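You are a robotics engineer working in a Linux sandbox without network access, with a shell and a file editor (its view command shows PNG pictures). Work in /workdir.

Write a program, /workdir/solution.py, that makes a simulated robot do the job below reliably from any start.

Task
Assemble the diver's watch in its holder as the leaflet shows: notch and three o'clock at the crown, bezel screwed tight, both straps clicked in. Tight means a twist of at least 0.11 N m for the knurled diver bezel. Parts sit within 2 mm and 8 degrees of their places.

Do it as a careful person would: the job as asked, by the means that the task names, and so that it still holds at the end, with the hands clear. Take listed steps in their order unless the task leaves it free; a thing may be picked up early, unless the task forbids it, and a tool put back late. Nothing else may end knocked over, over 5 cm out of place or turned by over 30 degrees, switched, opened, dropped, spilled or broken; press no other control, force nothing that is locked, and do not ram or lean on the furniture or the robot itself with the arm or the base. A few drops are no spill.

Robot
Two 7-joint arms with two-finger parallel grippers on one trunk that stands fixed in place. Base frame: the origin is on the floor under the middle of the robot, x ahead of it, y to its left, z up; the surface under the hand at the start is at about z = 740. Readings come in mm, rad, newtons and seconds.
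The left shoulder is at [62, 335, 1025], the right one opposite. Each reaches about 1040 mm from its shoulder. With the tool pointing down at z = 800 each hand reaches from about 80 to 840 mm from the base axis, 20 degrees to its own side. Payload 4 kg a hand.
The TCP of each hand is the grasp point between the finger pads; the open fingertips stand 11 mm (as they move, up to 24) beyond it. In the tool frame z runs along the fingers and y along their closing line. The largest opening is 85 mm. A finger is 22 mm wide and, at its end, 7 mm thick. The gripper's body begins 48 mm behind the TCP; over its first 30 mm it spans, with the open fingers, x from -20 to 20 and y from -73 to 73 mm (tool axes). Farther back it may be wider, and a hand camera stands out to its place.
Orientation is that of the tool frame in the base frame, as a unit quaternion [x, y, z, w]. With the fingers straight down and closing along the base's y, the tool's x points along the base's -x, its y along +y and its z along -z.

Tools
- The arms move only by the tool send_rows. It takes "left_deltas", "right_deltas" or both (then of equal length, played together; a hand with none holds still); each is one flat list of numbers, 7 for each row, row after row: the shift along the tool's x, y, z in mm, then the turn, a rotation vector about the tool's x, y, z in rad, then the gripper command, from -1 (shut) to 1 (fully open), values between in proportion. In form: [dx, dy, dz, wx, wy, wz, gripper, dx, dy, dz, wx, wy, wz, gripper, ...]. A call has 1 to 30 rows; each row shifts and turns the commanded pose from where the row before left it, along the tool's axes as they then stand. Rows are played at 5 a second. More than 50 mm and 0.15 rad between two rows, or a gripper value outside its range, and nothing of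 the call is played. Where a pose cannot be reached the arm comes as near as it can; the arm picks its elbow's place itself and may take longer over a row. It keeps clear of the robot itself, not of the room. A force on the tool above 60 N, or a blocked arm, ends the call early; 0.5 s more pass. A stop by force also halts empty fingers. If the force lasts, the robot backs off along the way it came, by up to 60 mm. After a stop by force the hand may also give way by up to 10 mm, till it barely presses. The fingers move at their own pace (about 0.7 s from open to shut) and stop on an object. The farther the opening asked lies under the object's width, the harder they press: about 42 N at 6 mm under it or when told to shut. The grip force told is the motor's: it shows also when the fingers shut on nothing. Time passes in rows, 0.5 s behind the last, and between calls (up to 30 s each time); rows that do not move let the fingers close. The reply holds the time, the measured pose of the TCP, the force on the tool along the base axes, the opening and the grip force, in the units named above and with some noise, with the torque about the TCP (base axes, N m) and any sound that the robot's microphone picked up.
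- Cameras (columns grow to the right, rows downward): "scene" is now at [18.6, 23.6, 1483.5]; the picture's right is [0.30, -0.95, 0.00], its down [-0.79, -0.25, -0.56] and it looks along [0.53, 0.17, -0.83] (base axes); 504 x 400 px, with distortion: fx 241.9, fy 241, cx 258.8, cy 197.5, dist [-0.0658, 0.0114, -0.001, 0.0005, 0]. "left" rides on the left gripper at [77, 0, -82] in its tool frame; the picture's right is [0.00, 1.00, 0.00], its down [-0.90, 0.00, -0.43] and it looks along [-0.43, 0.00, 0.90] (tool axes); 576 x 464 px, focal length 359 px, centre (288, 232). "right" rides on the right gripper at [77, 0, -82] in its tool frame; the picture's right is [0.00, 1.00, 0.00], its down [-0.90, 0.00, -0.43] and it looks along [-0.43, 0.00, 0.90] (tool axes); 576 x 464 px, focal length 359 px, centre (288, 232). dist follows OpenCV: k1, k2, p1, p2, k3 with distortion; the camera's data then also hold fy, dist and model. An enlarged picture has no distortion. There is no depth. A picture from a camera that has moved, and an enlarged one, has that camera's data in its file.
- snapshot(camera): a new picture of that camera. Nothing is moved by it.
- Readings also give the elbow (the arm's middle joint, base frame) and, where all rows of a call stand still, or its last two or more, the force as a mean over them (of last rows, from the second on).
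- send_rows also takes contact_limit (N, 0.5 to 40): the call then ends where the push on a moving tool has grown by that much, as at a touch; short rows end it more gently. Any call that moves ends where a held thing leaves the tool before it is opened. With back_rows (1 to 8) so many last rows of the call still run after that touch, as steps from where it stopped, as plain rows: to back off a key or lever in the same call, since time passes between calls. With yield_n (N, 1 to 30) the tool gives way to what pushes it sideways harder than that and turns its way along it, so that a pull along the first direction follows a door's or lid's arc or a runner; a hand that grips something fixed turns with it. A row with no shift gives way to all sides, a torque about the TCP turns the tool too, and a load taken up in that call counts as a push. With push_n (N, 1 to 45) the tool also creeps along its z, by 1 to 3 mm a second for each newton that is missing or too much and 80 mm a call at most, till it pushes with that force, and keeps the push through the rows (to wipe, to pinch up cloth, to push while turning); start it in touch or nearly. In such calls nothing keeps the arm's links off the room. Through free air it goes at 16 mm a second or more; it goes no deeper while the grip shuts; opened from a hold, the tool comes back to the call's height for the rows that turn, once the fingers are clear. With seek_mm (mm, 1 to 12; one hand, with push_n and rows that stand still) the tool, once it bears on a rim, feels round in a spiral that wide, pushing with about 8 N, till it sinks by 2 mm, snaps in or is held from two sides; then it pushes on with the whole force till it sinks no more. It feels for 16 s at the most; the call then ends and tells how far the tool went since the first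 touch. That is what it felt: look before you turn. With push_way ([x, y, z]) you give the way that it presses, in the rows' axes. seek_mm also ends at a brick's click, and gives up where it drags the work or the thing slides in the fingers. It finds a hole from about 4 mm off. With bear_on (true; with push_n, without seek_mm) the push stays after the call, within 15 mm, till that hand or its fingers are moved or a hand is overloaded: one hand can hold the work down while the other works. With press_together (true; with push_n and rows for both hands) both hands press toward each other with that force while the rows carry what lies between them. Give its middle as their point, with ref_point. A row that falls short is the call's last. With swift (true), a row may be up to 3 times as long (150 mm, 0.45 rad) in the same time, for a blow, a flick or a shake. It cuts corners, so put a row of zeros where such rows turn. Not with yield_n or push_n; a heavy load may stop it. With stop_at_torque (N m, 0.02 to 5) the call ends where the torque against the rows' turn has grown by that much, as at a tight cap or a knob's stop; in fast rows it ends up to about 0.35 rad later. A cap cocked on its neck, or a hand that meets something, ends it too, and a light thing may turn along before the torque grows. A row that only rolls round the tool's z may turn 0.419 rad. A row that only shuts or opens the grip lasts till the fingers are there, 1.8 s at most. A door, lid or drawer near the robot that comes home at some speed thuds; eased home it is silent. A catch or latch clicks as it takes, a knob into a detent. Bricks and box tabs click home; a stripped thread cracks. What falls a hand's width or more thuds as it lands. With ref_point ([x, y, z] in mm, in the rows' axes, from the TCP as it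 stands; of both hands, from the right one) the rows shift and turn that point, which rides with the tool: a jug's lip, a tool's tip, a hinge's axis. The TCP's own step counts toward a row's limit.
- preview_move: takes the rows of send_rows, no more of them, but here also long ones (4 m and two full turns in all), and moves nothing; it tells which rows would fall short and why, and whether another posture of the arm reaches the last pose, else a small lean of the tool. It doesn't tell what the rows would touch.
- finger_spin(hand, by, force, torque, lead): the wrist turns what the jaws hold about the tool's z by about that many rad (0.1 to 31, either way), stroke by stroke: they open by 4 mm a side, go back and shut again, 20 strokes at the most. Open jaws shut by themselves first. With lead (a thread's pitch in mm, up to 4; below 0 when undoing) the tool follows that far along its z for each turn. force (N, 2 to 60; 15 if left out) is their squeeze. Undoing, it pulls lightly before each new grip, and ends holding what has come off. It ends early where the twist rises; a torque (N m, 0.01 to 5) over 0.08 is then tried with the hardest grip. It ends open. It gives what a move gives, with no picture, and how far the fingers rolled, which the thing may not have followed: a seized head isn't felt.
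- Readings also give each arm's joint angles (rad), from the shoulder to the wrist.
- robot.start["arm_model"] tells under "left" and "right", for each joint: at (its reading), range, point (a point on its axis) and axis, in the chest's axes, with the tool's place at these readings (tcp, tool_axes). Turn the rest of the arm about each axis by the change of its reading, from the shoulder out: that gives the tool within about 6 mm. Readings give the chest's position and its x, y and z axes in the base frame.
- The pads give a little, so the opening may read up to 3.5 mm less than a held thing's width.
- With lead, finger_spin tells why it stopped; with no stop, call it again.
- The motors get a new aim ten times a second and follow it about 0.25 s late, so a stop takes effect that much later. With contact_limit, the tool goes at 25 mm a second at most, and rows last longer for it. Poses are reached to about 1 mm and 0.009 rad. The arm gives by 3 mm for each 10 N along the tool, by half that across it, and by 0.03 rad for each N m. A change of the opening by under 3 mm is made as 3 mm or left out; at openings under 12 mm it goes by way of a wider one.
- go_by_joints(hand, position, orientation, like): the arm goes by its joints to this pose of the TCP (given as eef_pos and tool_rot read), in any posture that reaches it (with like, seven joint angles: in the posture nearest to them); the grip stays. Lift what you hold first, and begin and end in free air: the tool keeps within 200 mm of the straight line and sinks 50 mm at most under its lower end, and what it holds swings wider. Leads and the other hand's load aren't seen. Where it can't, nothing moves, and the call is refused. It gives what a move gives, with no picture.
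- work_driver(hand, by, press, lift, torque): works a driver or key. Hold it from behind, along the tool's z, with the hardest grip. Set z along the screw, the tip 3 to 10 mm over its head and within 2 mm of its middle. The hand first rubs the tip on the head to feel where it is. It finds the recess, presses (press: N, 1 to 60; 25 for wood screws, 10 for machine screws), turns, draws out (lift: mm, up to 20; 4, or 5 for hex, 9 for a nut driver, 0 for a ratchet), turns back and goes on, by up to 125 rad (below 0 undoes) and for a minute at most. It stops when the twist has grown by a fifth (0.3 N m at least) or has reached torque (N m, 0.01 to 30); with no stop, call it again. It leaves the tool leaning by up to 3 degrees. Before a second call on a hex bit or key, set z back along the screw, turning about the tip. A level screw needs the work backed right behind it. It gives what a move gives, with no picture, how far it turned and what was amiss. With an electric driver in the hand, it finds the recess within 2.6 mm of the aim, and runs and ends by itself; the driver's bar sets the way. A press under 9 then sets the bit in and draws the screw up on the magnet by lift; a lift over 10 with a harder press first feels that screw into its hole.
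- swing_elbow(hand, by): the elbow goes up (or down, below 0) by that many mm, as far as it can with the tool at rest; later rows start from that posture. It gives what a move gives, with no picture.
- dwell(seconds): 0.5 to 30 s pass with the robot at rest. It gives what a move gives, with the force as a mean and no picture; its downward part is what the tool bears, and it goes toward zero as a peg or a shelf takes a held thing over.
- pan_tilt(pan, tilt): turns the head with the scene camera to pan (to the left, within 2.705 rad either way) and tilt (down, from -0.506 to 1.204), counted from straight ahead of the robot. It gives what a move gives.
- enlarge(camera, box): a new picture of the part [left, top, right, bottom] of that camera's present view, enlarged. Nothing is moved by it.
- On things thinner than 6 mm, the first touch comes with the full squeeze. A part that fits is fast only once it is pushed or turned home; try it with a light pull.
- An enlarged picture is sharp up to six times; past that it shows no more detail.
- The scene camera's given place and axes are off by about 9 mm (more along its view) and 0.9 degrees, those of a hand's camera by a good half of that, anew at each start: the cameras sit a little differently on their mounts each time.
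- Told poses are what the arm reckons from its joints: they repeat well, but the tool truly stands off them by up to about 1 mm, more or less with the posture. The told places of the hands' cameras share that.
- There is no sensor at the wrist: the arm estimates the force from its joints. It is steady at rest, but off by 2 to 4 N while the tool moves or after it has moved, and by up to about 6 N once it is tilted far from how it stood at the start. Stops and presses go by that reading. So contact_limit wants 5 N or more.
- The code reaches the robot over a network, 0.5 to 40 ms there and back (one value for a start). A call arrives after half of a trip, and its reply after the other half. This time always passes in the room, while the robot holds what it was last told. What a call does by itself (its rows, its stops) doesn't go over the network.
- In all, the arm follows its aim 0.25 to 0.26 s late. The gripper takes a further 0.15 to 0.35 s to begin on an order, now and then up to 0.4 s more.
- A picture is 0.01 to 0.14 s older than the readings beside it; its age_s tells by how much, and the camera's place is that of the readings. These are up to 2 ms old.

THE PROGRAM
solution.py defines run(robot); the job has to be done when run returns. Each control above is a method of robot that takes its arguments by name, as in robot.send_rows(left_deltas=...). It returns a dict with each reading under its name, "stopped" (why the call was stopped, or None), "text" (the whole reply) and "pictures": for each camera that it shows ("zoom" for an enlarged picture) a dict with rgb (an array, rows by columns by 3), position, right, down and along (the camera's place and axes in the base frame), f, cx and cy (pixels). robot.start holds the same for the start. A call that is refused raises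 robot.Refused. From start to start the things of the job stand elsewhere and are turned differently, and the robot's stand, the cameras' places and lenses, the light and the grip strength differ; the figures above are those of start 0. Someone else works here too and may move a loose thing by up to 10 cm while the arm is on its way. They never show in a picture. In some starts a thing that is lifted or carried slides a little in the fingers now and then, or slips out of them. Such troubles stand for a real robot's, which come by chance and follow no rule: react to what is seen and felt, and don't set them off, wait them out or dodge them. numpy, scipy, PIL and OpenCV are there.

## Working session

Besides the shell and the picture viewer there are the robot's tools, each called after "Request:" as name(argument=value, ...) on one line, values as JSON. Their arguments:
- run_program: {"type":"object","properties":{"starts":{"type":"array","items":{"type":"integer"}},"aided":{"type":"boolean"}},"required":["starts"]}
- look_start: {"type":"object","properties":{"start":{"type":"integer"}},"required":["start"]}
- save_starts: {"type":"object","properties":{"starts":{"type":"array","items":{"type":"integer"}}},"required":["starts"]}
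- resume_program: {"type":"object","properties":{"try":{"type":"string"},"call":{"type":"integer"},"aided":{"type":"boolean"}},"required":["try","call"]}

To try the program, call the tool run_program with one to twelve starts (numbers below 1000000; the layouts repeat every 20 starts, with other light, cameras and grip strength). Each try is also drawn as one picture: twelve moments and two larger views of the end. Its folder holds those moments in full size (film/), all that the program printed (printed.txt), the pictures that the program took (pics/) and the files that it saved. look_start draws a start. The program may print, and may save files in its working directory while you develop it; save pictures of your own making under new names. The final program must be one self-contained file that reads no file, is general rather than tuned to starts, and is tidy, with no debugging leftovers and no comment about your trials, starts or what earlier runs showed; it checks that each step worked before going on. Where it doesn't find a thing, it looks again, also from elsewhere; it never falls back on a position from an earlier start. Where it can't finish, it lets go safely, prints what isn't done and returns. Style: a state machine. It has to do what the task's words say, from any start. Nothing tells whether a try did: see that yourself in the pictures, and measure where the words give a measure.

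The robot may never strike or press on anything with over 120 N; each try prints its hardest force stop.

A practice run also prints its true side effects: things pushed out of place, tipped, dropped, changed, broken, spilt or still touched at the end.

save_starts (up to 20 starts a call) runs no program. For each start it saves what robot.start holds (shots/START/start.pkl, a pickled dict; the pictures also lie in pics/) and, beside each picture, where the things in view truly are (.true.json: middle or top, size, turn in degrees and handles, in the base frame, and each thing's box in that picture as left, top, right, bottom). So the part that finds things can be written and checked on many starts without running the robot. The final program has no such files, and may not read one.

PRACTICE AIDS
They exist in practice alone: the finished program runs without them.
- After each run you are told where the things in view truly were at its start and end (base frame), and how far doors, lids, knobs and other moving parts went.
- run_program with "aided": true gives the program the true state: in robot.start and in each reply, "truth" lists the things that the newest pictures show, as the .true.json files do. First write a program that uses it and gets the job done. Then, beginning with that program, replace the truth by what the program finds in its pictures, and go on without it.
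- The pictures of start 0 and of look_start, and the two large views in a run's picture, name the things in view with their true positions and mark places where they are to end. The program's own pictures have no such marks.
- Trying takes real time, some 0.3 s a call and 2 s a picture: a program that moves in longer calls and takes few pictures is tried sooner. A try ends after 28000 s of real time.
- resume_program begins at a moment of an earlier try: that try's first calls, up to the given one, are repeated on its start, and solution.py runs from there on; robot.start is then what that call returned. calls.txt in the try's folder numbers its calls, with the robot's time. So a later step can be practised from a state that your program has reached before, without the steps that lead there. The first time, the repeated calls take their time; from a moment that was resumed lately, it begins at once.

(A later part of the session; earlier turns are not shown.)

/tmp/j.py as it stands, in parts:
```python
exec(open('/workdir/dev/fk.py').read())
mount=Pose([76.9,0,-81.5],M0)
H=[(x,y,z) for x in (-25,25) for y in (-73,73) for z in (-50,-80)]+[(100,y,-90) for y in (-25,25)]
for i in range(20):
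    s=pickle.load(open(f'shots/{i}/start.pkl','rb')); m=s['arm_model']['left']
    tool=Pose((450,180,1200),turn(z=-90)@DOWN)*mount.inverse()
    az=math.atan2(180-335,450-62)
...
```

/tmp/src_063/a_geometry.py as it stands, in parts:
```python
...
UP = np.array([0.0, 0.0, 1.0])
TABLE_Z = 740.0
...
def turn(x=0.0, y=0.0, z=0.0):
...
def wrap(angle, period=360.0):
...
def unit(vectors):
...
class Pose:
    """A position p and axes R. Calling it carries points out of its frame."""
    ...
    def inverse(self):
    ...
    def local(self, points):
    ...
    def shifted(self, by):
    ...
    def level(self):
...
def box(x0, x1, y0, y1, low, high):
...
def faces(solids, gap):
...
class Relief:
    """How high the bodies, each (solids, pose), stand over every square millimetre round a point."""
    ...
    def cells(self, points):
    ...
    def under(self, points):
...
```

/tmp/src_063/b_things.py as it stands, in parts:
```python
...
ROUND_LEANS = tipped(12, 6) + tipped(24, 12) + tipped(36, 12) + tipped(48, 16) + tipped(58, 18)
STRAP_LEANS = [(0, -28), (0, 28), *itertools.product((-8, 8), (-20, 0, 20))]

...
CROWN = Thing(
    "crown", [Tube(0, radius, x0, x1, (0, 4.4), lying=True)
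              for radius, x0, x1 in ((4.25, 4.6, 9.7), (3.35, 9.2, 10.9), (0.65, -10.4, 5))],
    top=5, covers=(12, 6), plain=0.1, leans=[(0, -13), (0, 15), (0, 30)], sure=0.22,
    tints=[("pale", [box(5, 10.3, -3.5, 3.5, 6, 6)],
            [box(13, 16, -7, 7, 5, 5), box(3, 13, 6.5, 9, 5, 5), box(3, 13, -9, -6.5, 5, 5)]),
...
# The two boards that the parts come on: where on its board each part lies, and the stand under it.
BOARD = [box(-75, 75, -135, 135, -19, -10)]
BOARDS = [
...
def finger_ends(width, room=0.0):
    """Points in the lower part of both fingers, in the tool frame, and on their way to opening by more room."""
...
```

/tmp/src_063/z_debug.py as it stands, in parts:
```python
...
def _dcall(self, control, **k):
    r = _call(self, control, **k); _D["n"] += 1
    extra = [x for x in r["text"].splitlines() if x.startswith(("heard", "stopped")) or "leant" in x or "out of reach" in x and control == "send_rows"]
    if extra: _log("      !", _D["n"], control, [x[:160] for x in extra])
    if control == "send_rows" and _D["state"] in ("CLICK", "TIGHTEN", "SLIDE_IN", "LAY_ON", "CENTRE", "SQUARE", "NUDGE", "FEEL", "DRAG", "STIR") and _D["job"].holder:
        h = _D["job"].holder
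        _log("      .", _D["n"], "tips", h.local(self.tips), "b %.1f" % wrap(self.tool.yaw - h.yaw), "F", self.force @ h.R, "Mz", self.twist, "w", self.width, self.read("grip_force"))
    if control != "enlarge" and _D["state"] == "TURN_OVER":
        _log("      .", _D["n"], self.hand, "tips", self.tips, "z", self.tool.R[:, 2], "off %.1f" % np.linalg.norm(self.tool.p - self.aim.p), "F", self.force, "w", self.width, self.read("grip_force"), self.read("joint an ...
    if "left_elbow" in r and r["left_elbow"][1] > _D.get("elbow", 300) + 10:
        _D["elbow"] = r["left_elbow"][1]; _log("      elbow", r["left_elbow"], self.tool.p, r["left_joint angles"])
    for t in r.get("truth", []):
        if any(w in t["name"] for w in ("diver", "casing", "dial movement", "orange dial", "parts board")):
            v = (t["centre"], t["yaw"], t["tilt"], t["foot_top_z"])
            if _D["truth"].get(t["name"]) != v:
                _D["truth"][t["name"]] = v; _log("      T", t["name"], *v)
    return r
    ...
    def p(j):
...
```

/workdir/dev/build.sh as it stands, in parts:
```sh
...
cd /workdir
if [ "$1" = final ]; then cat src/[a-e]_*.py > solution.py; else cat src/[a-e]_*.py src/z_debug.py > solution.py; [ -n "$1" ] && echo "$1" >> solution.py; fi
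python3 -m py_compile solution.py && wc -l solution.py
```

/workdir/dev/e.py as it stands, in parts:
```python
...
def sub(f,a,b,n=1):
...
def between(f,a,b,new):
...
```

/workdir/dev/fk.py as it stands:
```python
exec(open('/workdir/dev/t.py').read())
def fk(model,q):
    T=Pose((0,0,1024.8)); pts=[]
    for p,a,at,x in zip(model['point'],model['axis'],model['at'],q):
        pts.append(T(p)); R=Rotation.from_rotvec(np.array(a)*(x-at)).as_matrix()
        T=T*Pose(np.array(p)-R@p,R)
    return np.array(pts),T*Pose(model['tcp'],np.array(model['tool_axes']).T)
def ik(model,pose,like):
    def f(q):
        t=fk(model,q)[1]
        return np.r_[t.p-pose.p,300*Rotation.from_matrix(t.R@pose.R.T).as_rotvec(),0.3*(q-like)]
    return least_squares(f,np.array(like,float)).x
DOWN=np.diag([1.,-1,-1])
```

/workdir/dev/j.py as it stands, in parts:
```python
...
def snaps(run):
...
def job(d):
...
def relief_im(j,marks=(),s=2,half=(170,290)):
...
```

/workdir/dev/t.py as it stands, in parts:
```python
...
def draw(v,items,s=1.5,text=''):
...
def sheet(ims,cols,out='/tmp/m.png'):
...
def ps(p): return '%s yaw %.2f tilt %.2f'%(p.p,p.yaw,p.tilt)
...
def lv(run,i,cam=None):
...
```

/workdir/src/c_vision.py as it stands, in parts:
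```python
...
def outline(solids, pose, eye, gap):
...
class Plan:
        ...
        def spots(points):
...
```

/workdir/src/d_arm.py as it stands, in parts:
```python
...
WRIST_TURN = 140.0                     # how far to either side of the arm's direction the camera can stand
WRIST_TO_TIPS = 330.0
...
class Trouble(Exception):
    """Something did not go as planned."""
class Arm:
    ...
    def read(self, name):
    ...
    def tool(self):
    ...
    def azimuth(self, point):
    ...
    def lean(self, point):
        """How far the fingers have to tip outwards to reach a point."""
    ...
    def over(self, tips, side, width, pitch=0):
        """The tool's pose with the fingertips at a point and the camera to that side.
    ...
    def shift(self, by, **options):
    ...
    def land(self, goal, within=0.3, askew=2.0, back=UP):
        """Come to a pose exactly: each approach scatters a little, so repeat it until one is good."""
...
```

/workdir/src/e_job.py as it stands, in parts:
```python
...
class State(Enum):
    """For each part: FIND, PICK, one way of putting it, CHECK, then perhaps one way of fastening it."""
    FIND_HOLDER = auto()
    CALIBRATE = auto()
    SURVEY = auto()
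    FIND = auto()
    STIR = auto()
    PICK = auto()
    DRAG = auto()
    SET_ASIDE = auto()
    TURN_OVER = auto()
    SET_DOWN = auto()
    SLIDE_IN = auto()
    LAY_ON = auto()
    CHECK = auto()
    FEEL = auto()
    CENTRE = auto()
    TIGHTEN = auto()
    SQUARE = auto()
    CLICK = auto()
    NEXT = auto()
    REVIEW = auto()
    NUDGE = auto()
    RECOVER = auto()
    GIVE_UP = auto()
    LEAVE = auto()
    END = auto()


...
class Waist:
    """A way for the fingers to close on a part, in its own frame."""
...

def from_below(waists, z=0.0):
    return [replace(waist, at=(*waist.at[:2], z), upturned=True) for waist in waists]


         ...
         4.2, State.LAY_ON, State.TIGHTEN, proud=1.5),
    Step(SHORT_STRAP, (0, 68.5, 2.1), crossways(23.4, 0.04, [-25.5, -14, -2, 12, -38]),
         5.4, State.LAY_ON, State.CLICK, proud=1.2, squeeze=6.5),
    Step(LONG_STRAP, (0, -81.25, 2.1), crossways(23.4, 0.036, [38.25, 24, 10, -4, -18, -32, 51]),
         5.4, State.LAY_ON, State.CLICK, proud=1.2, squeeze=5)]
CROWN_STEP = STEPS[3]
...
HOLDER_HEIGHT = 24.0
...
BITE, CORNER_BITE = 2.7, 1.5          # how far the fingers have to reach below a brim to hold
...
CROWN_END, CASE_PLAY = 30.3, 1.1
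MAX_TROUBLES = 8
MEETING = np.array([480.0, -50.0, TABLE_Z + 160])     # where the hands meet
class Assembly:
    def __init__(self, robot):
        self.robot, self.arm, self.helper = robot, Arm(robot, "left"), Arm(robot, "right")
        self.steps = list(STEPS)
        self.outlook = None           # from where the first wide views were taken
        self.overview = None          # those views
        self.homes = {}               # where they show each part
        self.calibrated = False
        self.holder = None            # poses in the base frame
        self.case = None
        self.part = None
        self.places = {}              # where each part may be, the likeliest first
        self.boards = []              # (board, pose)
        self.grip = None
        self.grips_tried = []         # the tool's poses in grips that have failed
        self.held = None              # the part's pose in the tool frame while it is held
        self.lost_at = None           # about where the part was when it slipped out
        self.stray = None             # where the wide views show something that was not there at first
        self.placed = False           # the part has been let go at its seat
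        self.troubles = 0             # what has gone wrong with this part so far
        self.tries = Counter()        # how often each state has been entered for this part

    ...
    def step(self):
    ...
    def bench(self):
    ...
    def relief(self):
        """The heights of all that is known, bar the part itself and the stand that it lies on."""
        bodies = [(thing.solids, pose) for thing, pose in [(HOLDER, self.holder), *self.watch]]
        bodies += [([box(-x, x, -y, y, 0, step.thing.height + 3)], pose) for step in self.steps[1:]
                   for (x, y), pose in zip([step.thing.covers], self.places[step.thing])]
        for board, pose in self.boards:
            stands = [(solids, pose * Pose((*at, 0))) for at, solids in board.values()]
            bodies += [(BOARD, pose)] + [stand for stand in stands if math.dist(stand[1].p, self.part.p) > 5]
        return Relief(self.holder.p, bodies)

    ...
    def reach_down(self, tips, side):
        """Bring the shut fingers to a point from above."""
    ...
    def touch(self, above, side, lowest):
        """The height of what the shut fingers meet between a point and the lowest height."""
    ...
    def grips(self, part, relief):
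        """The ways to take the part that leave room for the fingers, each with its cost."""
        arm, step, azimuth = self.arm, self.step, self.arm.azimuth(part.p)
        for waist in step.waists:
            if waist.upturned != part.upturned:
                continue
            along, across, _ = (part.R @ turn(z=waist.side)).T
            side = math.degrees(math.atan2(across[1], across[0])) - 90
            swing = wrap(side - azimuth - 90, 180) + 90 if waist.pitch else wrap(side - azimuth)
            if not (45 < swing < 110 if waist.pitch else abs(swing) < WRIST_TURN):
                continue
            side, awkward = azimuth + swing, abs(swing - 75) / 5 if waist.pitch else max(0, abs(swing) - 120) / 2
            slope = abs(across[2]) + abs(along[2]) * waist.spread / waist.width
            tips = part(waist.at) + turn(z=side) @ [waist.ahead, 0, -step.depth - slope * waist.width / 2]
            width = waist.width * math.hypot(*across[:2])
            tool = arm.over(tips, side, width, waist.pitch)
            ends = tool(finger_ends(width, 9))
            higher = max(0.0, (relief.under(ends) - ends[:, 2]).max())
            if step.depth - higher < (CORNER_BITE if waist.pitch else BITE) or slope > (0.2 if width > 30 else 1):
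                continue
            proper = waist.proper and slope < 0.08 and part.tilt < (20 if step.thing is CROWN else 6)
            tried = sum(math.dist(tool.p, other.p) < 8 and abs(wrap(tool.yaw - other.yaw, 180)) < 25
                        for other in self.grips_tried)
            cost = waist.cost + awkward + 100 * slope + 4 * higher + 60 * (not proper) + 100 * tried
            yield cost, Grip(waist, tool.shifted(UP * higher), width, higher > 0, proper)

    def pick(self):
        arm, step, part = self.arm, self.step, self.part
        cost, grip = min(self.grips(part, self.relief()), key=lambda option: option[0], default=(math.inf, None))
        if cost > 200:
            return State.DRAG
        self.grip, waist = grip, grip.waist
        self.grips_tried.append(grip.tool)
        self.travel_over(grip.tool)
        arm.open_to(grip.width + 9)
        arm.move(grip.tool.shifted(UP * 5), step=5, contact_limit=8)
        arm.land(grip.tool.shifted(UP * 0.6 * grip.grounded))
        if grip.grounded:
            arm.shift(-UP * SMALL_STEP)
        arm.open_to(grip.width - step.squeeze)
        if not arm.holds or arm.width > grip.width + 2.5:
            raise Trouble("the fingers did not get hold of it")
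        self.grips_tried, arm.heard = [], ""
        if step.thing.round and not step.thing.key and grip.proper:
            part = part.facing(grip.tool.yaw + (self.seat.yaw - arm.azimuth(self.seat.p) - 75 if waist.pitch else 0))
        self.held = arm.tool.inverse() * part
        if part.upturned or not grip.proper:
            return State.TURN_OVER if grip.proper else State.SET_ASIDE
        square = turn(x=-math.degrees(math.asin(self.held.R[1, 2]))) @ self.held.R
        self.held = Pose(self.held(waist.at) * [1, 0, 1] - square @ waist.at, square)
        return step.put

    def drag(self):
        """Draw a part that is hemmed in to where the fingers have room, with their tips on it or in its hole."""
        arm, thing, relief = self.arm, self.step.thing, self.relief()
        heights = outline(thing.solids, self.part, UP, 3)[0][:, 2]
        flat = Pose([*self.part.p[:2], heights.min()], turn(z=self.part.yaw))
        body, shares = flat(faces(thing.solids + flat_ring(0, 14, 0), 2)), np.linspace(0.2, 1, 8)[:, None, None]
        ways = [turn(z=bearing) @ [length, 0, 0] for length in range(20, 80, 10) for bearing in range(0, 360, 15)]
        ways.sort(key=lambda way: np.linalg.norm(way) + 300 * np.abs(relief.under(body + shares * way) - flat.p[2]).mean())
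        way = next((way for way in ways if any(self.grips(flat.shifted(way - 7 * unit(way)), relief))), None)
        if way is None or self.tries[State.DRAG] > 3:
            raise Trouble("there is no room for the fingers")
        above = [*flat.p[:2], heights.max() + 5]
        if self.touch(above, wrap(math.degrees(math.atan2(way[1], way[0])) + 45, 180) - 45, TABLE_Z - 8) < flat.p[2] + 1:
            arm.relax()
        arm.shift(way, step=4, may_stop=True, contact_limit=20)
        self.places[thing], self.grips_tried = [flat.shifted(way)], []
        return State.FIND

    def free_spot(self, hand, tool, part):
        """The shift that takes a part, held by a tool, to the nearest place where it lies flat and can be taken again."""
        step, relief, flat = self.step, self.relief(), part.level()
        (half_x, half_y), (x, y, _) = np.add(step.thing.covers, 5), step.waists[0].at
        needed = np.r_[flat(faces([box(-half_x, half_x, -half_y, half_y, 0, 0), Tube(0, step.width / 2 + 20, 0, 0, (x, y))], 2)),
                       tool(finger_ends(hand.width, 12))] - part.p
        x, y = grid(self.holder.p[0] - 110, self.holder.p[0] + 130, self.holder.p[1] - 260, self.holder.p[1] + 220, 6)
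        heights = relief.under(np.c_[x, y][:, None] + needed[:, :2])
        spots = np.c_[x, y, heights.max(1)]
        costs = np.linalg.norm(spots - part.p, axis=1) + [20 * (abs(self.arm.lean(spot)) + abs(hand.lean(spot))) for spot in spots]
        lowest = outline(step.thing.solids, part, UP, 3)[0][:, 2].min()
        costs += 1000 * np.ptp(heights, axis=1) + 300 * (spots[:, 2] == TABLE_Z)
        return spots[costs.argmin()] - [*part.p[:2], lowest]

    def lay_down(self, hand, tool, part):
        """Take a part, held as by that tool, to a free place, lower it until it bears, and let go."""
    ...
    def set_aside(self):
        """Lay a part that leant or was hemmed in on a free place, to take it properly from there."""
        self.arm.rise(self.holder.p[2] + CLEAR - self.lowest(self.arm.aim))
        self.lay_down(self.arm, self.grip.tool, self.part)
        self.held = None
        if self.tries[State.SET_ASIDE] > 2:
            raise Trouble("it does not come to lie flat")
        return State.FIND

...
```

```bash
cd /workdir; cat dev/vw.py; for s in 142 143 144 145 147; do echo == $s; grep -E "^DRAG" -B6 runs/064_start$s/log.txt | head -9 | cut -c1-210; done
```

```text
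# list close FIND views of a step: vw.py RUN STEP
exec(open('/workdir/dev/t.py').read())
r,step=sys.argv[1],int(sys.argv[2]); name=list(NAMES)[step]; out=[]
for f in sorted(glob.glob(f'/workdir/runs/{r}/v*.pkl')):
    i=int(f[-7:-4]); v=lv(r,i); t=v.d['truth'].get(name)
    if v.d['step']==step and v.tool.p[2]<900 and t and math.dist(t[0][:2],v.tool.p[:2])<45: out.append((i,v.d['state'],np.round(v.tool.p[:2]).tolist(),t[0],t[2]))
for o in out[:int(sys.argv[3]) if len(sys.argv)>3 else 8]: print(*o)
== 142
    fit crystal [70, 71] [-32.61 -79.21 -23.01] yaw -2.7 tilt 1.0 met 0.37 moved [-0.03 -0.12  0.24] [-0.51  0.87 -0.  ]
    fit crystal [70, 71] [-32.6  -79.2  -22.98] yaw -2.8 tilt 1.2 met 0.37 moved [-0.64 -0.09 -2.22] [11.19  0.87 -0.  ]
    fit crystal [70, 71] [-32.63 -79.21 -23.09] yaw -2.6 tilt 1.5 met 0.37 moved [-0.07  0.16  1.63] [ 5.04 -9.22 -0.  ]
    fit crystal [70, 71] [-32.61 -79.22 -22.99] yaw -2.6 tilt 1.0 met 0.37 moved [-0.25  0.3   0.78] [-6.45 -9.46 -0.  ]
    fit crystal [70, 71] [-32.68 -79.23 -23.51] yaw -2.7 tilt 0.0 met 0.31 moved [-0.07 -0.03  0.  ] [-0.  0. -0.]
PICK crystal  call 384 t 527 cpu 96 w 85.3/0.0 
DRAG crystal  call 384 t 527 cpu 96 w 85.3/0.0 
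--
    fit short strap [100, 101] [17.4  72.42  0.76] yaw 1.6 tilt 9.6 met 0.25 moved [0.43 0.34 1.88] [-1.15 -9.5  -0.52]
== 143
    fit short strap [100, 101] [ 63.55 -12.85 -11.44] yaw -11.5 tilt 2.7 met 0.31 moved [0.33 1.15 1.02] [-0.84  2.53 -1.5 ]
    fit short strap [100, 101] [ 66.69 -13.49 -16.81] yaw -11.3 tilt 29.5 met 0.39 moved [ 0.27 -0.18 -1.6 ] [-0.23 -1.49 -1.17]
    fit short strap [100, 101] [ 66.69 -13.5  -16.81] yaw -11.3 tilt 29.4 met 0.39 moved [ 1.22 -0.69 -0.59] [-7.79 -9.41  0.83]
    fit short strap [100, 101] [ 66.69 -13.49 -16.82] yaw -11.3 tilt 29.5 met 0.39 moved [ 0.03  0.34 -1.02] [ 1.25 -1.48  1.45]
    fit short strap [100, 101] [ 66.68 -13.47 -16.77] yaw -11.3 tilt 29.4 met 0.39 moved [ 0.47 -1.41 -2.59] [-6.46 -9.25  3.55]
PICK short strap  call 654 t 951 cpu 188 w 85.2/0.2 
DRAG short strap  call 654 t 951 cpu 188 w 85.2/0.2 
--
    fit short strap [110, 111] [ 54.4   -0.35 -11.12] yaw -30.8 tilt 3.5 met 0.11 moved [ 0.39 -0.1  -1.36] [-2.92  1.86  4.18]
== 144
    fit dial ring [55, 56] [-66.51  89.99 -23.99] yaw 12.5 tilt 0.2 met 0.65 moved [ 0.18 -0.03  0.59] [ 0.17  0.17 -0.  ]
    fit dial ring [55, 56] [-66.51  89.97 -23.97] yaw 12.5 tilt 0.3 met 0.65 moved [ 0.56 -0.07  1.53] [-11.75   0.18  -0.  ]
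    fit dial ring [55, 56] [-66.5   90.01 -23.95] yaw 12.5 tilt 0.3 met 0.65 moved [ 0.19  0.41 -0.51] [  6.15 -10.19  -0.  ]
    fit dial ring [55, 56] [-66.5   89.98 -23.98] yaw 12.5 tilt 0.3 met 0.65 moved [ 0.19 -0.14 -0.57] [ -5.78 -10.18  -0.  ]
    fit dial ring [55, 56] [-66.52  89.99 -23.98] yaw 12.5 tilt 0.0 met 0.65 moved [-0.03 -0.01  0.  ] [ 0.  0. -0.]
PICK dial ring  call 309 t 419 cpu 81 w 85.2/0.0 
DRAG dial ring  call 309 t 419 cpu 81 w 85.2/0.0 
--
    fit dial ring [57, 58] [-66.65  89.99 -24.32] yaw 12.5 tilt 1.3 met 0.55 moved [-0.02 -0.05 -0.  ] [-0.27  1.25 -0.  ]
== 145
    fit crystal [88, 89] [-42.95 -39.84 -14.45] yaw 5.3 tilt 0.5 met 0.38 moved [-0.17 -0.12 -0.26] [-0.32 -0.4  -0.  ]
    fit crystal [88, 89] [-42.97 -39.85 -14.48] yaw 5.3 tilt 0.9 met 0.38 moved [-0.07 -0.12  1.26] [  5.1  -10.56  -0.  ]
    fit crystal [88, 89] [-42.96 -39.85 -14.5 ] yaw 5.3 tilt 1.0 met 0.38 moved [ 0.17 -0.17  1.12] [11.02 -0.27 -0.  ]
    fit crystal [88, 89] [-26.37 -12.33  -7.53] yaw 18.0 tilt 65.2 met 0.17 moved [0.47 1.32 0.72] [ 2.29 -7.65  0.  ]
    fit crystal [88, 89] [-43.04 -39.86 -14.72] yaw 5.3 tilt 0.0 met 0.37 moved [-0.09 -0.01  0.  ] [-0. -0. -0.]
PICK crystal  call 452 t 667 cpu 152 w 85.3/0.1 
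DRAG crystal  call 452 t 667 cpu 152 w 85.3/0.1 
--
    fit crystal [98, 99] [-36.87 -38.04 -15.13] yaw 5.2 tilt 5.0 met 0.38 moved [-2.36 -0.54 -4.78] [-0.27  5.03 -0.  ]
== 147
    survey long strap [(461.0, 182.0, -76), (539.0, 210.0, 112)]
    fit long strap [132, 133] [ 73.18 -56.45 -17.98] yaw 14.0 tilt 22.6 met 0.61 moved [-2.29 -3.55 -6.09] [ 1.89  5.45 -0.08]
    fit long strap [132, 133] [ 73.42 -57.29 -20.14] yaw 14.5 tilt 10.7 met 0.49 moved [ 0.66  1.23 -0.62] [  1.14 -10.69   0.54]
    fit long strap [132, 133] [ 73.37 -57.17 -20.32] yaw 14.5 tilt 10.4 met 0.50 moved [0.29 0.99 2.56] [  0.89 -10.32   0.56]
    fit long strap [132, 133] [ 73.23 -56.54 -18.13] yaw 14.0 tilt 22.3 met 0.61 moved [0.9  1.63 4.44] [ 1.88  5.77 -0.07]
PICK long strap  call 865 t 1295 cpu 283 w 85.2/0.0 
DRAG long strap  call 865 t 1295 cpu 283 w 85.2/0.0 
--
      . 875 tips [ 58.94 -82.38 -15.7 ] b 59.9 F [-0.1  0.5  0.2] Mz 0.02 w 0.0 18.4
```

```bash
cd /workdir; cat > dev/last.py <<'E'
# last.py RUN... : the last close view before the last DRAG/SET_ASIDE, with the relief
exec(open('/workdir/dev/j.py').read())
ims=[]
for run in sys.argv[1:]:
    S=snaps(run); d=[s for s in S if s['state'] in ('DRAG','SET_ASIDE','PICK')][-1]; j=job(d)
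    fs=sorted(glob.glob(f'/workdir/runs/{run}*/v*.pkl')); 
    vs=[v for v in (lv(run,int(f[-7:-4])) for f in fs[-6:]) if v.d['state']=='FIND']
    v=vs[-1]; ims.append(cv2.resize(draw(v,[(j.step.thing,j.part)],1,run[-3:]),(480,387)))
    r=relief_im(j,[(outline(j.step.thing.solids,j.part,UP*1e4,1.5)[0],(255,255,255))],2,(120,150))
    ims.append(cv2.resize(r,(480,387)))
    print(run,j.step.thing.name,ps(j.holder.inverse()*j.part))
sheet(ims,4)
E
python3 dev/last.py 064_start142 064_start143 064_start144 064_start145 064_start146 064_start147
```

```text
064_start142 short strap [ 17.59  69.28 -15.74] yaw -1.01 tilt 16.57
064_start143 short strap [ 58.47   5.58 -19.3 ] yaw -16.95 tilt 17.27
064_start144 dial ring [-66.57  90.02 -24.  ] yaw 12.47 tilt 0.00
064_start145 crystal [-25.09 -75.78 -24.  ] yaw 5.25 tilt 0.00
064_start146 crown [112.98  19.64 -11.59] yaw -69.36 tilt 33.08
064_start147 long strap [ 70.94 -57.28 -17.33] yaw 16.91 tilt 24.82
```

View /tmp/m.png

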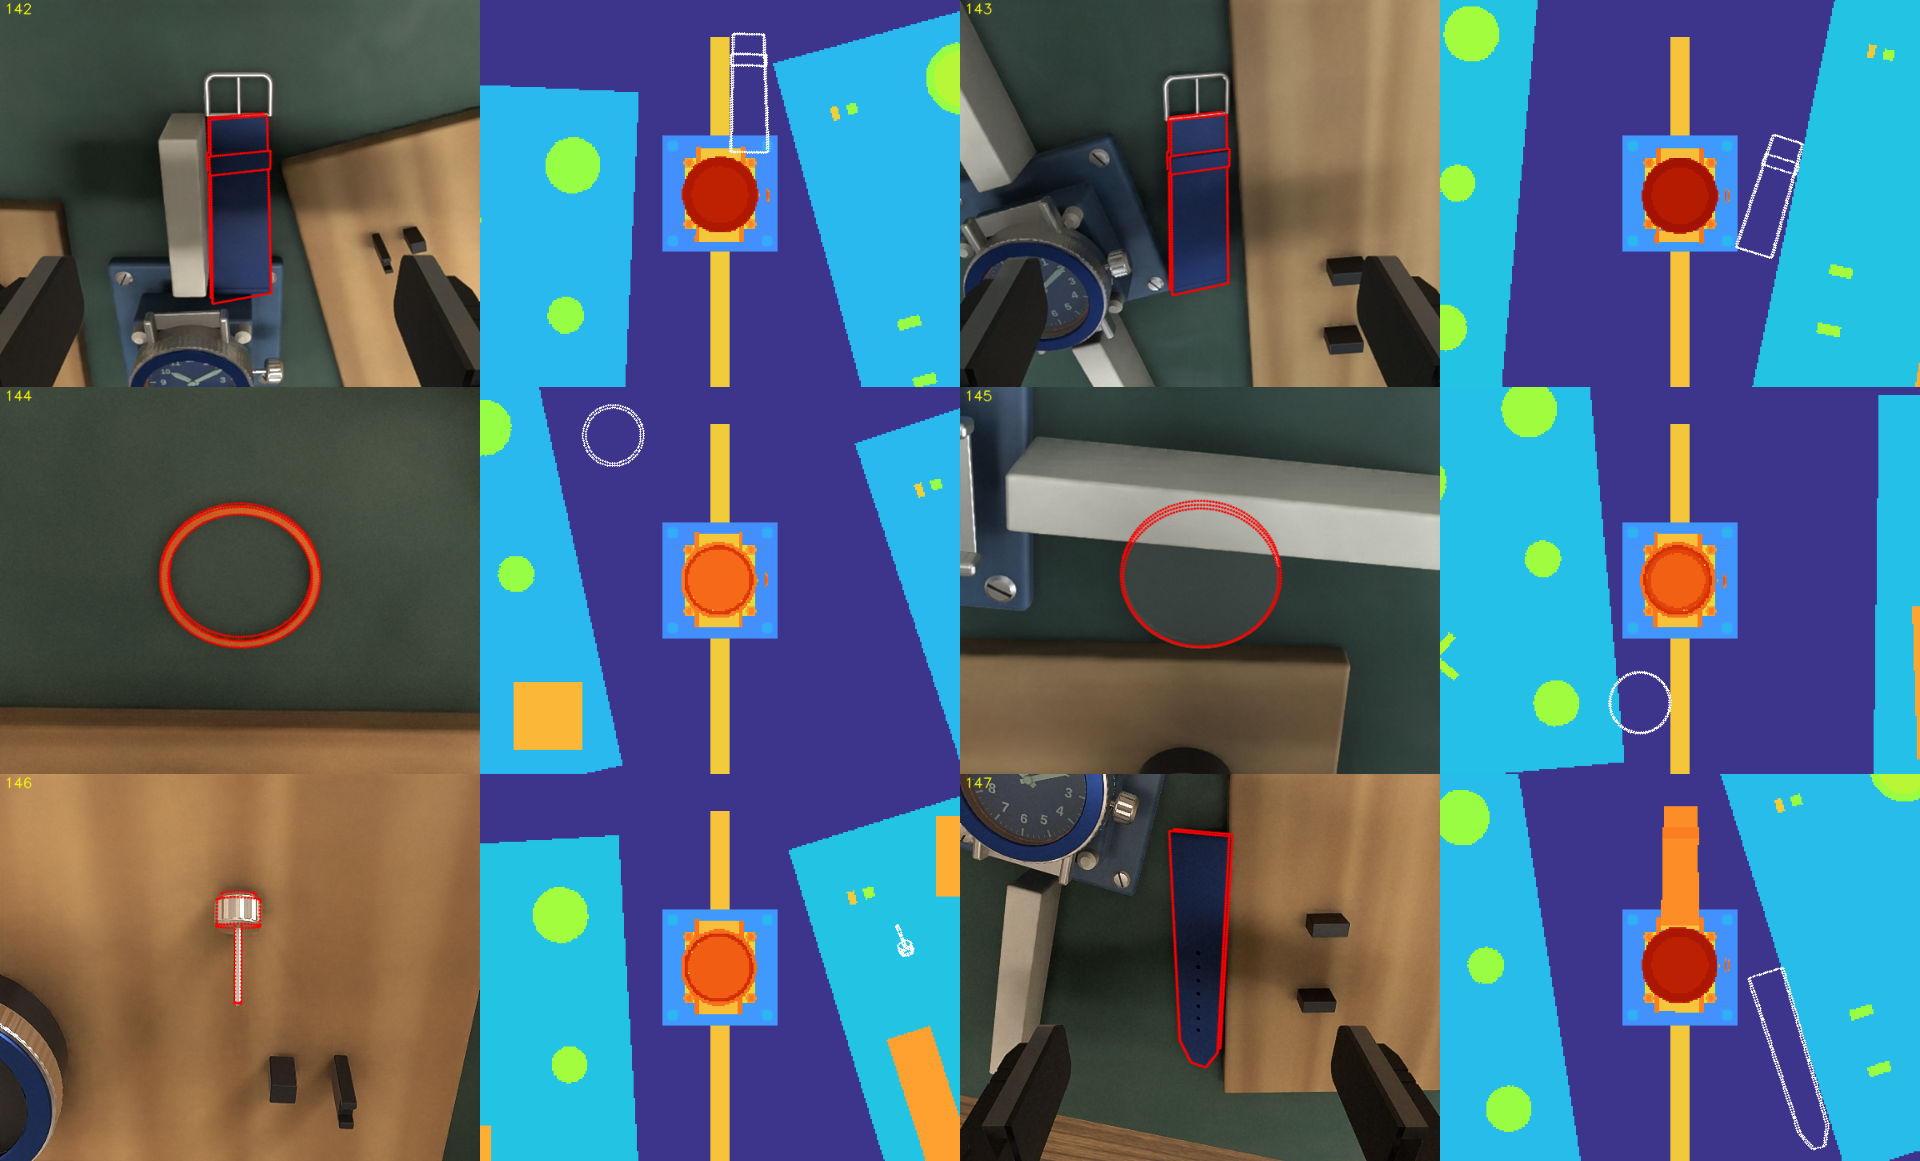

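```bash
cd /workdir; for s in 142 143 145; do echo == $s; awk '/DROP/{n++} n>=(S==145?3:5)' S=$s runs/064_start$s/log.txt | grep -E "^(DRAG|PICK|SET_ASIDE)|T (short|thick)|grip of|TROUBLE" | head -16 | cut -c1-190; done; grep -n "class Relief" -A28 src/a_geometry.py; grep -n "def grid" -A6 src/a_geometry.py; grep -n "def faces" -A12 src/a_geometry.py
```

```text
== 142
      T short diver strap [566.0, 132.0, 757.0] -90.0 65 [740.0, 774.0]
      T short diver strap [566.0, 132.0, 757.0] -90.0 64 [740.0, 774.0]
  TROUBLE Trouble('dropped on purpose')
PICK short strap  call 650 t 948 cpu 198 w 85.3/0.1 
DRAG short strap  call 650 t 948 cpu 198 w 85.3/0.1 
    grip of 1 part [565.78 125.01 750.14] yaw -73.9 tilt 15.1 cost 10 side 16 tips [ 72.38  19.63 -10.14] w 21.9 pitch 0.0 grounded True proper True
      T short diver strap [566.0, 132.0, 757.0] -91.0 65 [740.0, 774.0]
      T short diver strap [566.0, 132.0, 757.0] -91.0 66 [740.0, 774.0]
      T short diver strap [566.0, 133.0, 757.0] -93.0 68 [740.0, 774.0]
      T short diver strap [565.0, 134.0, 757.0] -97.0 72 [740.0, 775.0]
      T thick diver crystal [520.0, 155.0, 775.0] -93.0 180 [774.0, 777.0]
      T short diver strap [588.0, 143.0, 756.0] -173.0 90 [740.0, 772.0]
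      T thick diver crystal [519.0, 155.0, 775.0] -93.0 180 [774.0, 777.0]
      T short diver strap [589.0, 136.0, 755.0] -91.0 55 [740.0, 771.0]
PICK short strap  call 667 t 997 cpu 228 w 85.3/0.0 
DRAG short strap  call 667 t 997 cpu 228 w 85.3/0.0 
== 143
      T short diver strap [507.0, 90.0, 750.0] -101.0 41 [740.0, 760.0]
      T short diver strap [507.0, 90.0, 750.0] -101.0 40 [740.0, 759.0]
  TROUBLE Trouble('dropped on purpose')
PICK short strap  call 654 t 951 cpu 188 w 85.2/0.2 
DRAG short strap  call 654 t 951 cpu 188 w 85.2/0.2 
    grip of 2 part [506.71  88.16 747.4 ] yaw -101.4 tilt 29.5 cost 6 side -11 tips [58.89 16.7  -7.4 ] w 22.5 pitch 0.0 grounded True proper True
      T short diver strap [507.0, 90.0, 749.0] -101.0 39 [740.0, 759.0]
      T short diver strap [508.0, 93.0, 749.0] -101.0 32 [740.0, 757.0]
      T short diver strap [508.0, 94.0, 748.0] -101.0 29 [739.0, 756.0]
      T short diver strap [508.0, 95.0, 747.0] -102.0 27 [738.0, 756.0]
      T short diver strap [518.0, 98.0, 751.0] -115.0 3 [747.0, 755.0]
PICK short strap  call 685 t 1047 cpu 251 w 84.7/0.0 
DRAG short strap  call 685 t 1047 cpu 251 w 84.7/0.0 
    grip of 3 part [517.95  97.85 748.05] yaw -115.0 tilt 5.1 cost 2 side -25 tips [49.38 14.56 -3.23] w 22.5 pitch 0.0 grounded False proper True
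      T short diver strap [518.0, 98.0, 750.0] -115.0 5 [747.0, 754.0]
      T short diver strap [518.0, 98.0, 750.0] -115.0 6 [746.0, 754.0]
== 145
      T thick diver crystal [480.0, 248.0, 751.0] -87.0 0 [749.0, 752.0]
  TROUBLE Trouble('dropped on purpose')
  TROUBLE Trouble('the fingers met nothing')
PICK crystal  call 452 t 667 cpu 152 w 85.3/0.1 
DRAG crystal  call 452 t 667 cpu 152 w 85.3/0.1 
    grip of 31 part [479.88 248.09 749.01] yaw -84.7 tilt 0.0 cost 2 side -85 tips [ 0. 63.  0.] w 38.3 pitch 0.0 grounded True proper True
      T thick diver crystal [482.0, 242.0, 750.0] -85.0 5 [747.0, 754.0]
PICK crystal  call 487 t 731 cpu 175 w 84.8/0.0 
DRAG crystal  call 487 t 731 cpu 175 w 84.8/0.0 
    grip of 1 part [481.69 241.96 748.76] yaw -84.7 tilt 5.3 cost 54 side 95 tips [-43.72   7.74   7.15] w 38.3 pitch 45 grounded True proper True
      T thick diver crystal [465.0, 221.0, 756.0] 162.0 53 [734.0, 777.0]
      T thick diver crystal [466.0, 229.0, 750.0] 156.0 26 [737.0, 763.0]
PICK crystal  call 560 t 876 cpu 236 w 84.8/0.1 
DRAG crystal  call 560 t 876 cpu 236 w 84.8/0.1 
    grip of 1 part [465.74 228.01 748.07] yaw -84.7 tilt 24.8 cost 2 side -85 tips [-23.     0.    -8.07] w 38.3 pitch 0.0 grounded True proper True
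      T thick diver crystal [465.0, 229.0, 749.0] 155.0 23 [737.0, 760.0]
187:class Relief:
188-    """How high the bodies, each (solids, pose), stand over every square millimetre round a point."""
189-
190-    SPAN = 400
191-
192-    def __init__(self, middle, bodies):
193-        self.corner = middle[:2] - self.SPAN
194-        self.heights = np.full((2 * self.SPAN, 2 * self.SPAN), TABLE_Z)
195-        for solids, pose in bodies:
196-            points = pose(faces(solids, 0.6))
197-            np.maximum.at(self.heights, self.cells(points), points[:, 2])
198-
199-    def cells(self, points):
200-        cells = np.clip(points[..., :2] - self.corner, 0, 2 * self.SPAN - 1).astype(int)
201-        return cells[..., 0], cells[..., 1]
202-
203-    def under(self, points):
204-        return self.heights[self.cells(points)]
205-
206-
153:def grid(x0, x1, y0, y1, gap):
154-    def middles(a, b):
155-        n = max(1, round((b - a) / gap))
156-        return a + (np.arange(n) + 0.5) * (b - a) / n
157-    return [g.ravel() for g in np.meshgrid(middles(x0, x1), middles(y0, y1))]
158-
159-
183:def faces(solids, gap):
184-    return np.vstack([solid.face(gap) for solid in solids])
185-
186-
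187-class Relief:
188-    """How high the bodies, each (solids, pose), stand over every square millimetre round a point."""
189-
190-    SPAN = 400
191-
192-    def __init__(self, middle, bodies):
193-        self.corner = middle[:2] - self.SPAN
194-        self.heights = np.full((2 * self.SPAN, 2 * self.SPAN), TABLE_Z)
195-        for solids, pose in bodies:
```

```bash
cd /workdir; cat > /tmp/q.py <<'E'
exec(open('/workdir/dev/j.py').read())
for run,k in (('064_start144',0),('064_start145',0),('064_start142',0)):
    S=snaps(run); d=[s for s in S if s['state']=='DRAG'][k]; j=job(d); r=j.relief(); part=j.part; step=j.step; az=j.arm.azimuth(part.p)
    print(run,step.thing.name,ps(part),'holder z',j.holder.p[2],'ground',r.under(part.p))
    for w in step.waists:
        if not w.pitch: continue
        along,across,_=(part.R@turn(z=w.side)).T
        side=math.degrees(math.atan2(across[1],across[0]))-90; swing=wrap(side-az-90,180)+90
        tips=part(w.at)+[0,0,-step.depth]; tool=j.arm.over(tips,az+swing,w.width,45); e=tool(finger_ends(w.width,9)); h=r.under(e)-e[:,2]
        print('  swing %.0f bite %.2f'%(swing,step.depth-h.max()), tool.local(e[h.argmax()]))
E
python3 /tmp/q.py
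```

```text
064_start144 dial ring [659.83 271.7  739.51] yaw -77.44 tilt 0.00 holder z 763.5140043503856 ground 740.0
  swing 109 bite 1.34 [-11.25 -19.63  22.47]
  swing 124 bite 1.34 [-11.25 -19.63  22.47]
  swing 139 bite 1.34 [-11.25 -19.63  22.47]
  swing 154 bite 1.34 [-11.25 -19.63  22.47]
  swing 169 bite 1.34 [-11.25 -19.63  22.47]
  swing 4 bite 1.34 [-11.25 -19.63  22.47]
  swing 19 bite 1.34 [-11.25 -19.63  22.47]
  swing 34 bite 1.34 [-11.25 -19.63  22.47]
  swing 49 bite 1.34 [-11.25 -19.63  22.47]
  swing 64 bite 1.34 [-11.25 -19.63  22.47]
  swing 79 bite 1.34 [-11.25 -19.63  22.47]
  swing 94 bite 1.34 [-11.25 -19.63  22.47]
064_start145 crystal [479.88 248.09 749.01] yaw -84.67 tilt 0.00 holder z 764.0140519366051 ground 749.0140519366051
  swing 107 bite -0.55 [-13.33  26.81 -12.61]
  swing 122 bite 2.47 [-11.25  19.93  22.39]
  swing 137 bite 2.47 [-11.25  19.93  22.39]
  swing 152 bite 2.47 [-11.25  19.93  22.39]
  swing 167 bite 2.47 [-11.25  19.93  22.39]
  swing 2 bite -3.02 [11.25 24.62 22.39]
  swing 17 bite -10.44 [ 0.75 29.31 22.39]
  swing 32 bite -17.87 [-9.75 29.31 22.39]
  swing 47 bite -16.61 [-8.25 30.87 22.39]
  swing 62 bite -14.36 [-11.08  30.76  16.39]
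  swing 77 bite -4.27 [-10.8   27.9    2.39]
  swing 92 bite -0.55 [-13.33  26.81 -12.61]
064_start142 crystal [440.2  188.16 739.51] yaw -92.67 tilt 0.00 holder z 763.5139567640708 ground 740.0
  swing 107 bite 0.15 [-13.33  20.68 -12.61]
  swing 122 bite 0.15 [-13.33 -20.68 -12.61]
  swing 137 bite -3.50 [-10.5  -23.84  -4.61]
  swing 152 bite -14.40 [-10.91 -30.61  10.39]
  swing 167 bite -18.76 [-11.08 -28.97  16.39]
  swing 2 bite -23.13 [-11.25  29.31  22.39]
  swing 17 bite -23.13 [-11.25  27.74  22.39]
  swing 32 bite -23.13 [-11.25  27.74  22.39]
  swing 47 bite -23.13 [-11.25  30.87  22.39]
  swing 62 bite -14.40 [-10.91  28.53  10.39]
  swing 77 bite -8.67 [-10.8   27.9    2.39]
  swing 92 bite -3.50 [-10.5   30.09  -4.61]
```

```bash
cd /workdir; python3 - <<'E'
exec(open('dev/e.py').read())
J='e_job.py'
sub('a_geometry.py','''    """How high the bodies, each (solids, pose), stand over every square millimetre round a point."""''','''    """How high the bodies, each (solids, pose), stand over every square millimetre round a point on the ground."""''')
sub('a_geometry.py',"np.full((2 * self.SPAN, 2 * self.SPAN), TABLE_Z)","np.full((2 * self.SPAN, 2 * self.SPAN), middle[2])")
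sub(J,"return Relief(self.holder.p, bodies)","return Relief(self.holder.p - UP * HOLDER_HEIGHT, bodies)")
sub(J,"300 * (spots[:, 2] == TABLE_Z)","300 * (spots[:, 2] == heights.min())")
sub('b_things.py',"STRAP_LEANS = [(0, -28), (0, 28), *itertools.product((-8, 8), (-20, 0, 20))]",
    "STRAP_LEANS = [*itertools.product([0], (-68, -48, -28, 28, 48, 68)), *itertools.product((-8, 8), (-20, 0, 20))]")
sub(J,'''    PICK = auto()
    DRAG = auto()''','''    PICK = auto()
    SHOVE = auto()
    DRAG = auto()''')
sub(J,'''def from_below(''','''def ends(*places):
    """With the fingers partly beyond a strap's end, at each (y, width)."""
    return [Waist((0, y, 3.4), 90, width, 20, proper=False) for y, width in places]


def from_below(''')
sub(J,"[-25.5, -14, -2, 12, -38]),","[-25.5, -14, -2, 12, -38])\n         + ends((-48, 24), (24, 20.6), (40, 22), (47, 22)),")
sub(J,"[38.25, 24, 10, -4, -18, -32, 51]),","[38.25, 24, 10, -4, -18, -32, 51])\n         + ends((60, 24), (-44, 20.4), (-52, 20)),")
sub(J,'''        self.boards = []              # (board, pose)
''','''        self.boards = []              # (board, pose)
        self.shoved = []              # the boards that have been pushed aside
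''')
between(J,'''            if not (45 < swing < 110 if waist.pitch else abs(swing) < WRIST_TURN):''','''            proper = waist.proper and''','''            if not (20 if waist.pitch else -WRIST_TURN) < swing < WRIST_TURN:
                continue
            side, awkward = azimuth + swing, abs(swing - 75) / 3 if waist.pitch else max(0, abs(swing) - 120) / 2
            slope = abs(across[2]) + abs(along[2]) * waist.spread / waist.width
            tips = part(waist.at) + turn(z=side) @ [waist.ahead, 0, -step.depth - slope * waist.width / 2]
            width = waist.width * math.hypot(*across[:2])
            tool = arm.over(tips, side, width, waist.pitch)
            wrist = tips - WRIST_TO_TIPS * tool.R[:, 2]
            if waist.pitch and (arm.lean(wrist) or wrist[0] > self.bench[1, 0]):
                continue
            higher = relief.lift(tool(finger_ends(width, 9)))
            if (step.depth - higher < (CORNER_BITE if waist.pitch else BITE)
                    or slope > np.interp(waist.width, (10, 23, 37), (1, 0.7, 0.2))):
                continue
''')
sub('a_geometry.py','''        return self.heights[self.cells(points)]
''','''        return self.heights[self.cells(points)]

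    def lift(self, points):
        """How far points have to be raised to be clear of everything."""
        return max(0.0, (self.under(points) - points[..., 2]).max())
''')
sub(J,'''        if cost > 200:
            return State.DRAG''','''        if cost > 200:
            return State.SHOVE''')
between(J,'''    def drag(self):''','''    def free_spot(''','''    def shove(self):
        """If the part has fallen beside a board, push that a little way off, with the shut fingers at its edge."""
        arm, thing, relief = self.arm, self.step.thing, self.relief()
        points = outline(thing.solids, self.part, UP, 3)[0]
        board, pose = min(self.boards, key=lambda each: math.dist(each[1].p, self.part.p), default=(None, self.part))
        x, y, z = pose.local(points).T
        beside = (np.abs(x) < BOARD_HALF[0] + 18) & (np.abs(y) < BOARD_HALF[1] + 10)
        if not board or board in self.shoved or z.min() > -13 or not beside.any():
            return State.DRAG
        sign, side = np.sign(x.mean()), wrap(pose.yaw + 180, 180) - 90
        for lever in sorted(range(-120, 121, 8), key=abs):
            tips = pose([sign * (BOARD_HALF[0] + 12), lever, -14])
            if math.dist(tips, self.part.p) > thing.reach + 16 and not relief.lift(arm.over(tips, side, 0)(finger_ends(0, 4))):
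                self.shoved.append(board)
                self.reach_down(tips, side)
                arm.shift(pose.R[:, 0] * -sign * (SHOVE + 5), step=4, may_stop=True, contact_limit=15)
                share = (pose.local(arm.tips)[0] - sign * (BOARD_HALF[0] + 7)) / (lever ** 2 + BOARD_HALF[1] ** 2)
                shoved = pose * Pose((share * BOARD_HALF[1] ** 2, 0, 0), turn(z=-math.degrees(share * lever)))
                self.boards[self.boards.index((board, pose))] = board, shoved
                for other in set(board) - {thing}:
                    self.places[other] = [shoved * pose.inverse() * place for place in self.places[other]]
                self.grips_tried = []
                return State.FIND
        return State.DRAG

    def slides(self, flat, relief):
        """The ways to slide the part, each with its cost: how far, where the fingertips start, and the camera's side."""
        thing, shares = self.step.thing, np.linspace(0, 1, 9)[:, None, None]
        body = flat(np.r_[faces(thing.solids, 2), [(0, y * thing.covers[1], 0) for y in (-1, 1)]])
        hollow = all(getattr(solid, "inner", 0) for solid in thing.solids)
        for bearing in range(0, 360, 15):
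            along, side = turn(z=bearing)[:, 0], wrap(bearing + 15, 180) - 105 + 180 * (wrap(bearing + 15, 180) < -15)
            for start in (flat.p - along * (((flat.p - body) @ along).max() + 11), flat.p):
                tips = self.arm.over(start + UP, side, 0)(finger_ends(0, 2))
                on_top = start is flat.p and not hollow
                for way in along * np.arange(20, 120, 12)[:, None]:
                    bumps = np.abs(relief.under(body + shares[2:] * way) - flat.p[2]).mean()
                    blocked = relief.lift(tips + shares * way + UP * thing.height * on_top)
                    yield np.linalg.norm(way) + 100 * bumps + 100 * blocked + 150 * on_top, way, start, side

    def drag(self):
        """Slide a part that is hemmed in to where there is room, with the fingertips behind it, in it or on it."""
        arm, thing, relief = self.arm, self.step.thing, self.relief()
        heights = outline(thing.solids, self.part, UP, 3)[0][:, 2]
        flat = Pose([*self.part.p[:2], heights.min()], turn(z=self.part.yaw))
        for _, way, start, side in sorted(self.slides(flat, relief), key=lambda slide: slide[0]):
            goal = flat.shifted(way - 7 * unit(way))
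            goal.p[2] = relief.under(goal.p)
            if self.tries[State.DRAG] < 6 and any(self.grips(goal, relief)):
                met = self.touch([*start[:2], heights.max() + 5], side, TABLE_Z - 8)
                if met < flat.p[2] + 1:
                    arm.land(arm.over([*start[:2], met + 0.8], side, 0), within=1)
                arm.shift(way, step=4, may_stop=True, contact_limit=20)
                self.places[thing], self.grips_tried = [goal, self.part], []
                return State.FIND
        raise Trouble("there is no room for the fingers")

''')
sub('b_things.py',"BOARD = [box(-75, 75, -135, 135, -19, -10)]","BOARD_HALF = (75, 135)\nBOARD = [box(-BOARD_HALF[0], BOARD_HALF[0], -BOARD_HALF[1], BOARD_HALF[1], -19, -10)]")
sub(J,'''MAX_TROUBLES = 8''','''SHOVE = 28.0                          # how far a board may be pushed aside
MAX_TROUBLES = 8''')
sub(J,'''        self.lay_down(self.arm, self.grip.tool, self.part)
''','''        part = self.part.level() if self.step.thing is CROWN and self.grip.waist.proper else self.part
        self.lay_down(self.arm, part * self.held.inverse(), part)
''')
sub('z_debug.py','"FEEL", "DRAG", "STIR")','"FEEL", "DRAG", "STIR", "SHOVE")')
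E
sed -n 1,110p src/a_geometry.py
```

```text
"""Assemble the diver's watch in its holder, with the left arm and its hand camera.

Lengths are in mm and angles in degrees. A part's own frame has its origin under
the part, x towards the crown, y towards twelve o'clock and z up.
"""
import itertools
import math
from collections import Counter
from copy import copy
from dataclasses import dataclass, field, replace
from enum import Enum, auto
from functools import cached_property

import cv2
import numpy as np
from scipy.ndimage import gaussian_filter1d
from scipy.optimize import least_squares
from scipy.spatial.distance import cdist
from scipy.spatial.transform import Rotation

UP = np.array([0.0, 0.0, 1.0])
TABLE_Z = 740.0


# ---------------------------------------------------------------- geometry

def turn(x=0.0, y=0.0, z=0.0):
    return Rotation.from_rotvec([x, y, z], degrees=True).as_matrix()


def wrap(angle, period=360.0):
    return (angle + period / 2) % period - period / 2


def unit(vectors):
    return vectors / (np.linalg.norm(vectors, axis=-1, keepdims=True) + 1e-12)


class Pose:
    """A position p and axes R. Calling it carries points out of its frame."""

    def __init__(self, p=(0, 0, 0), R=np.eye(3)):
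        self.p = np.array(p, float)
        self.R = R

    def __call__(self, points):
        return np.asarray(points, float) @ self.R.T + self.p

    def __mul__(self, other):
        return Pose(self(other.p), self.R @ other.R)

    def inverse(self):
        return Pose(-self.p @ self.R, self.R.T)

    def local(self, points):
        return (np.asarray(points, float) - self.p) @ self.R

    def changed(self, by):
        """Shifted along and turned about its own axes by six numbers."""
        return self * Pose(by[:3], turn(*by[3:]))

    def shifted(self, by):
        return Pose(self.p + by, self.R)

    def facing(self, yaw):
        return self.changed([0, 0, 0, 0, 0, yaw - self.yaw])

    def level(self):
        return Pose(self.p, turn(z=self.yaw))

    @property
    def yaw(self):
        return math.degrees(math.atan2(self.R[1, 0], self.R[0, 0]))

    @property
    def tilt(self):
        return math.degrees(math.acos(min(1.0, abs(self.R[2, 2]))))

    @property
    def upturned(self):
        return self.R[2, 2] < 0


class Tube:
    """A ring or disc that stands along z, or lies along x."""

    def __init__(self, inner, outer, low, high, at=(0, 0), lying=False):
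        self.inner, self.outer, self.low, self.high = inner, outer, low, high
        self.frame = Pose((0, *at), turn(y=90)) if lying else Pose((*at, 0))
        self.lying = lying

    def contains(self, points):
        q = self.frame.local(points)
        r = np.hypot(q[..., 0], q[..., 1])
        return ((r < self.outer - 0.03) & (r > self.inner + 0.03 if self.inner else True)
                & (q[..., 2] > self.low + 0.03) & (q[..., 2] < self.high - 0.03))

    def edges(self, eye, gap):
        points, tangents = [], []
        for r in {self.inner, self.outer} - {0}:
            a = np.linspace(0, 2 * np.pi, max(12, round(2 * np.pi * r / gap)), endpoint=False)
            for z in {self.low, self.high}:
                points.append(np.c_[r * np.cos(a), r * np.sin(a), np.full_like(a, z)])
                tangents.append(np.c_[-np.sin(a), np.cos(a), 0 * a])
        e = self.frame.local(eye)
        if math.hypot(*e[:2]) > 2 * self.outer:
            z = np.arange(self.low + gap / 2, self.high, gap)
            for side in (-1, 1):
                a = math.atan2(e[1], e[0]) + side * math.acos(self.outer / math.hypot(*e[:2]))
                points.append(np.outer(z, UP) + [self.outer * math.cos(a), self.outer * math.sin(a), 0])
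```

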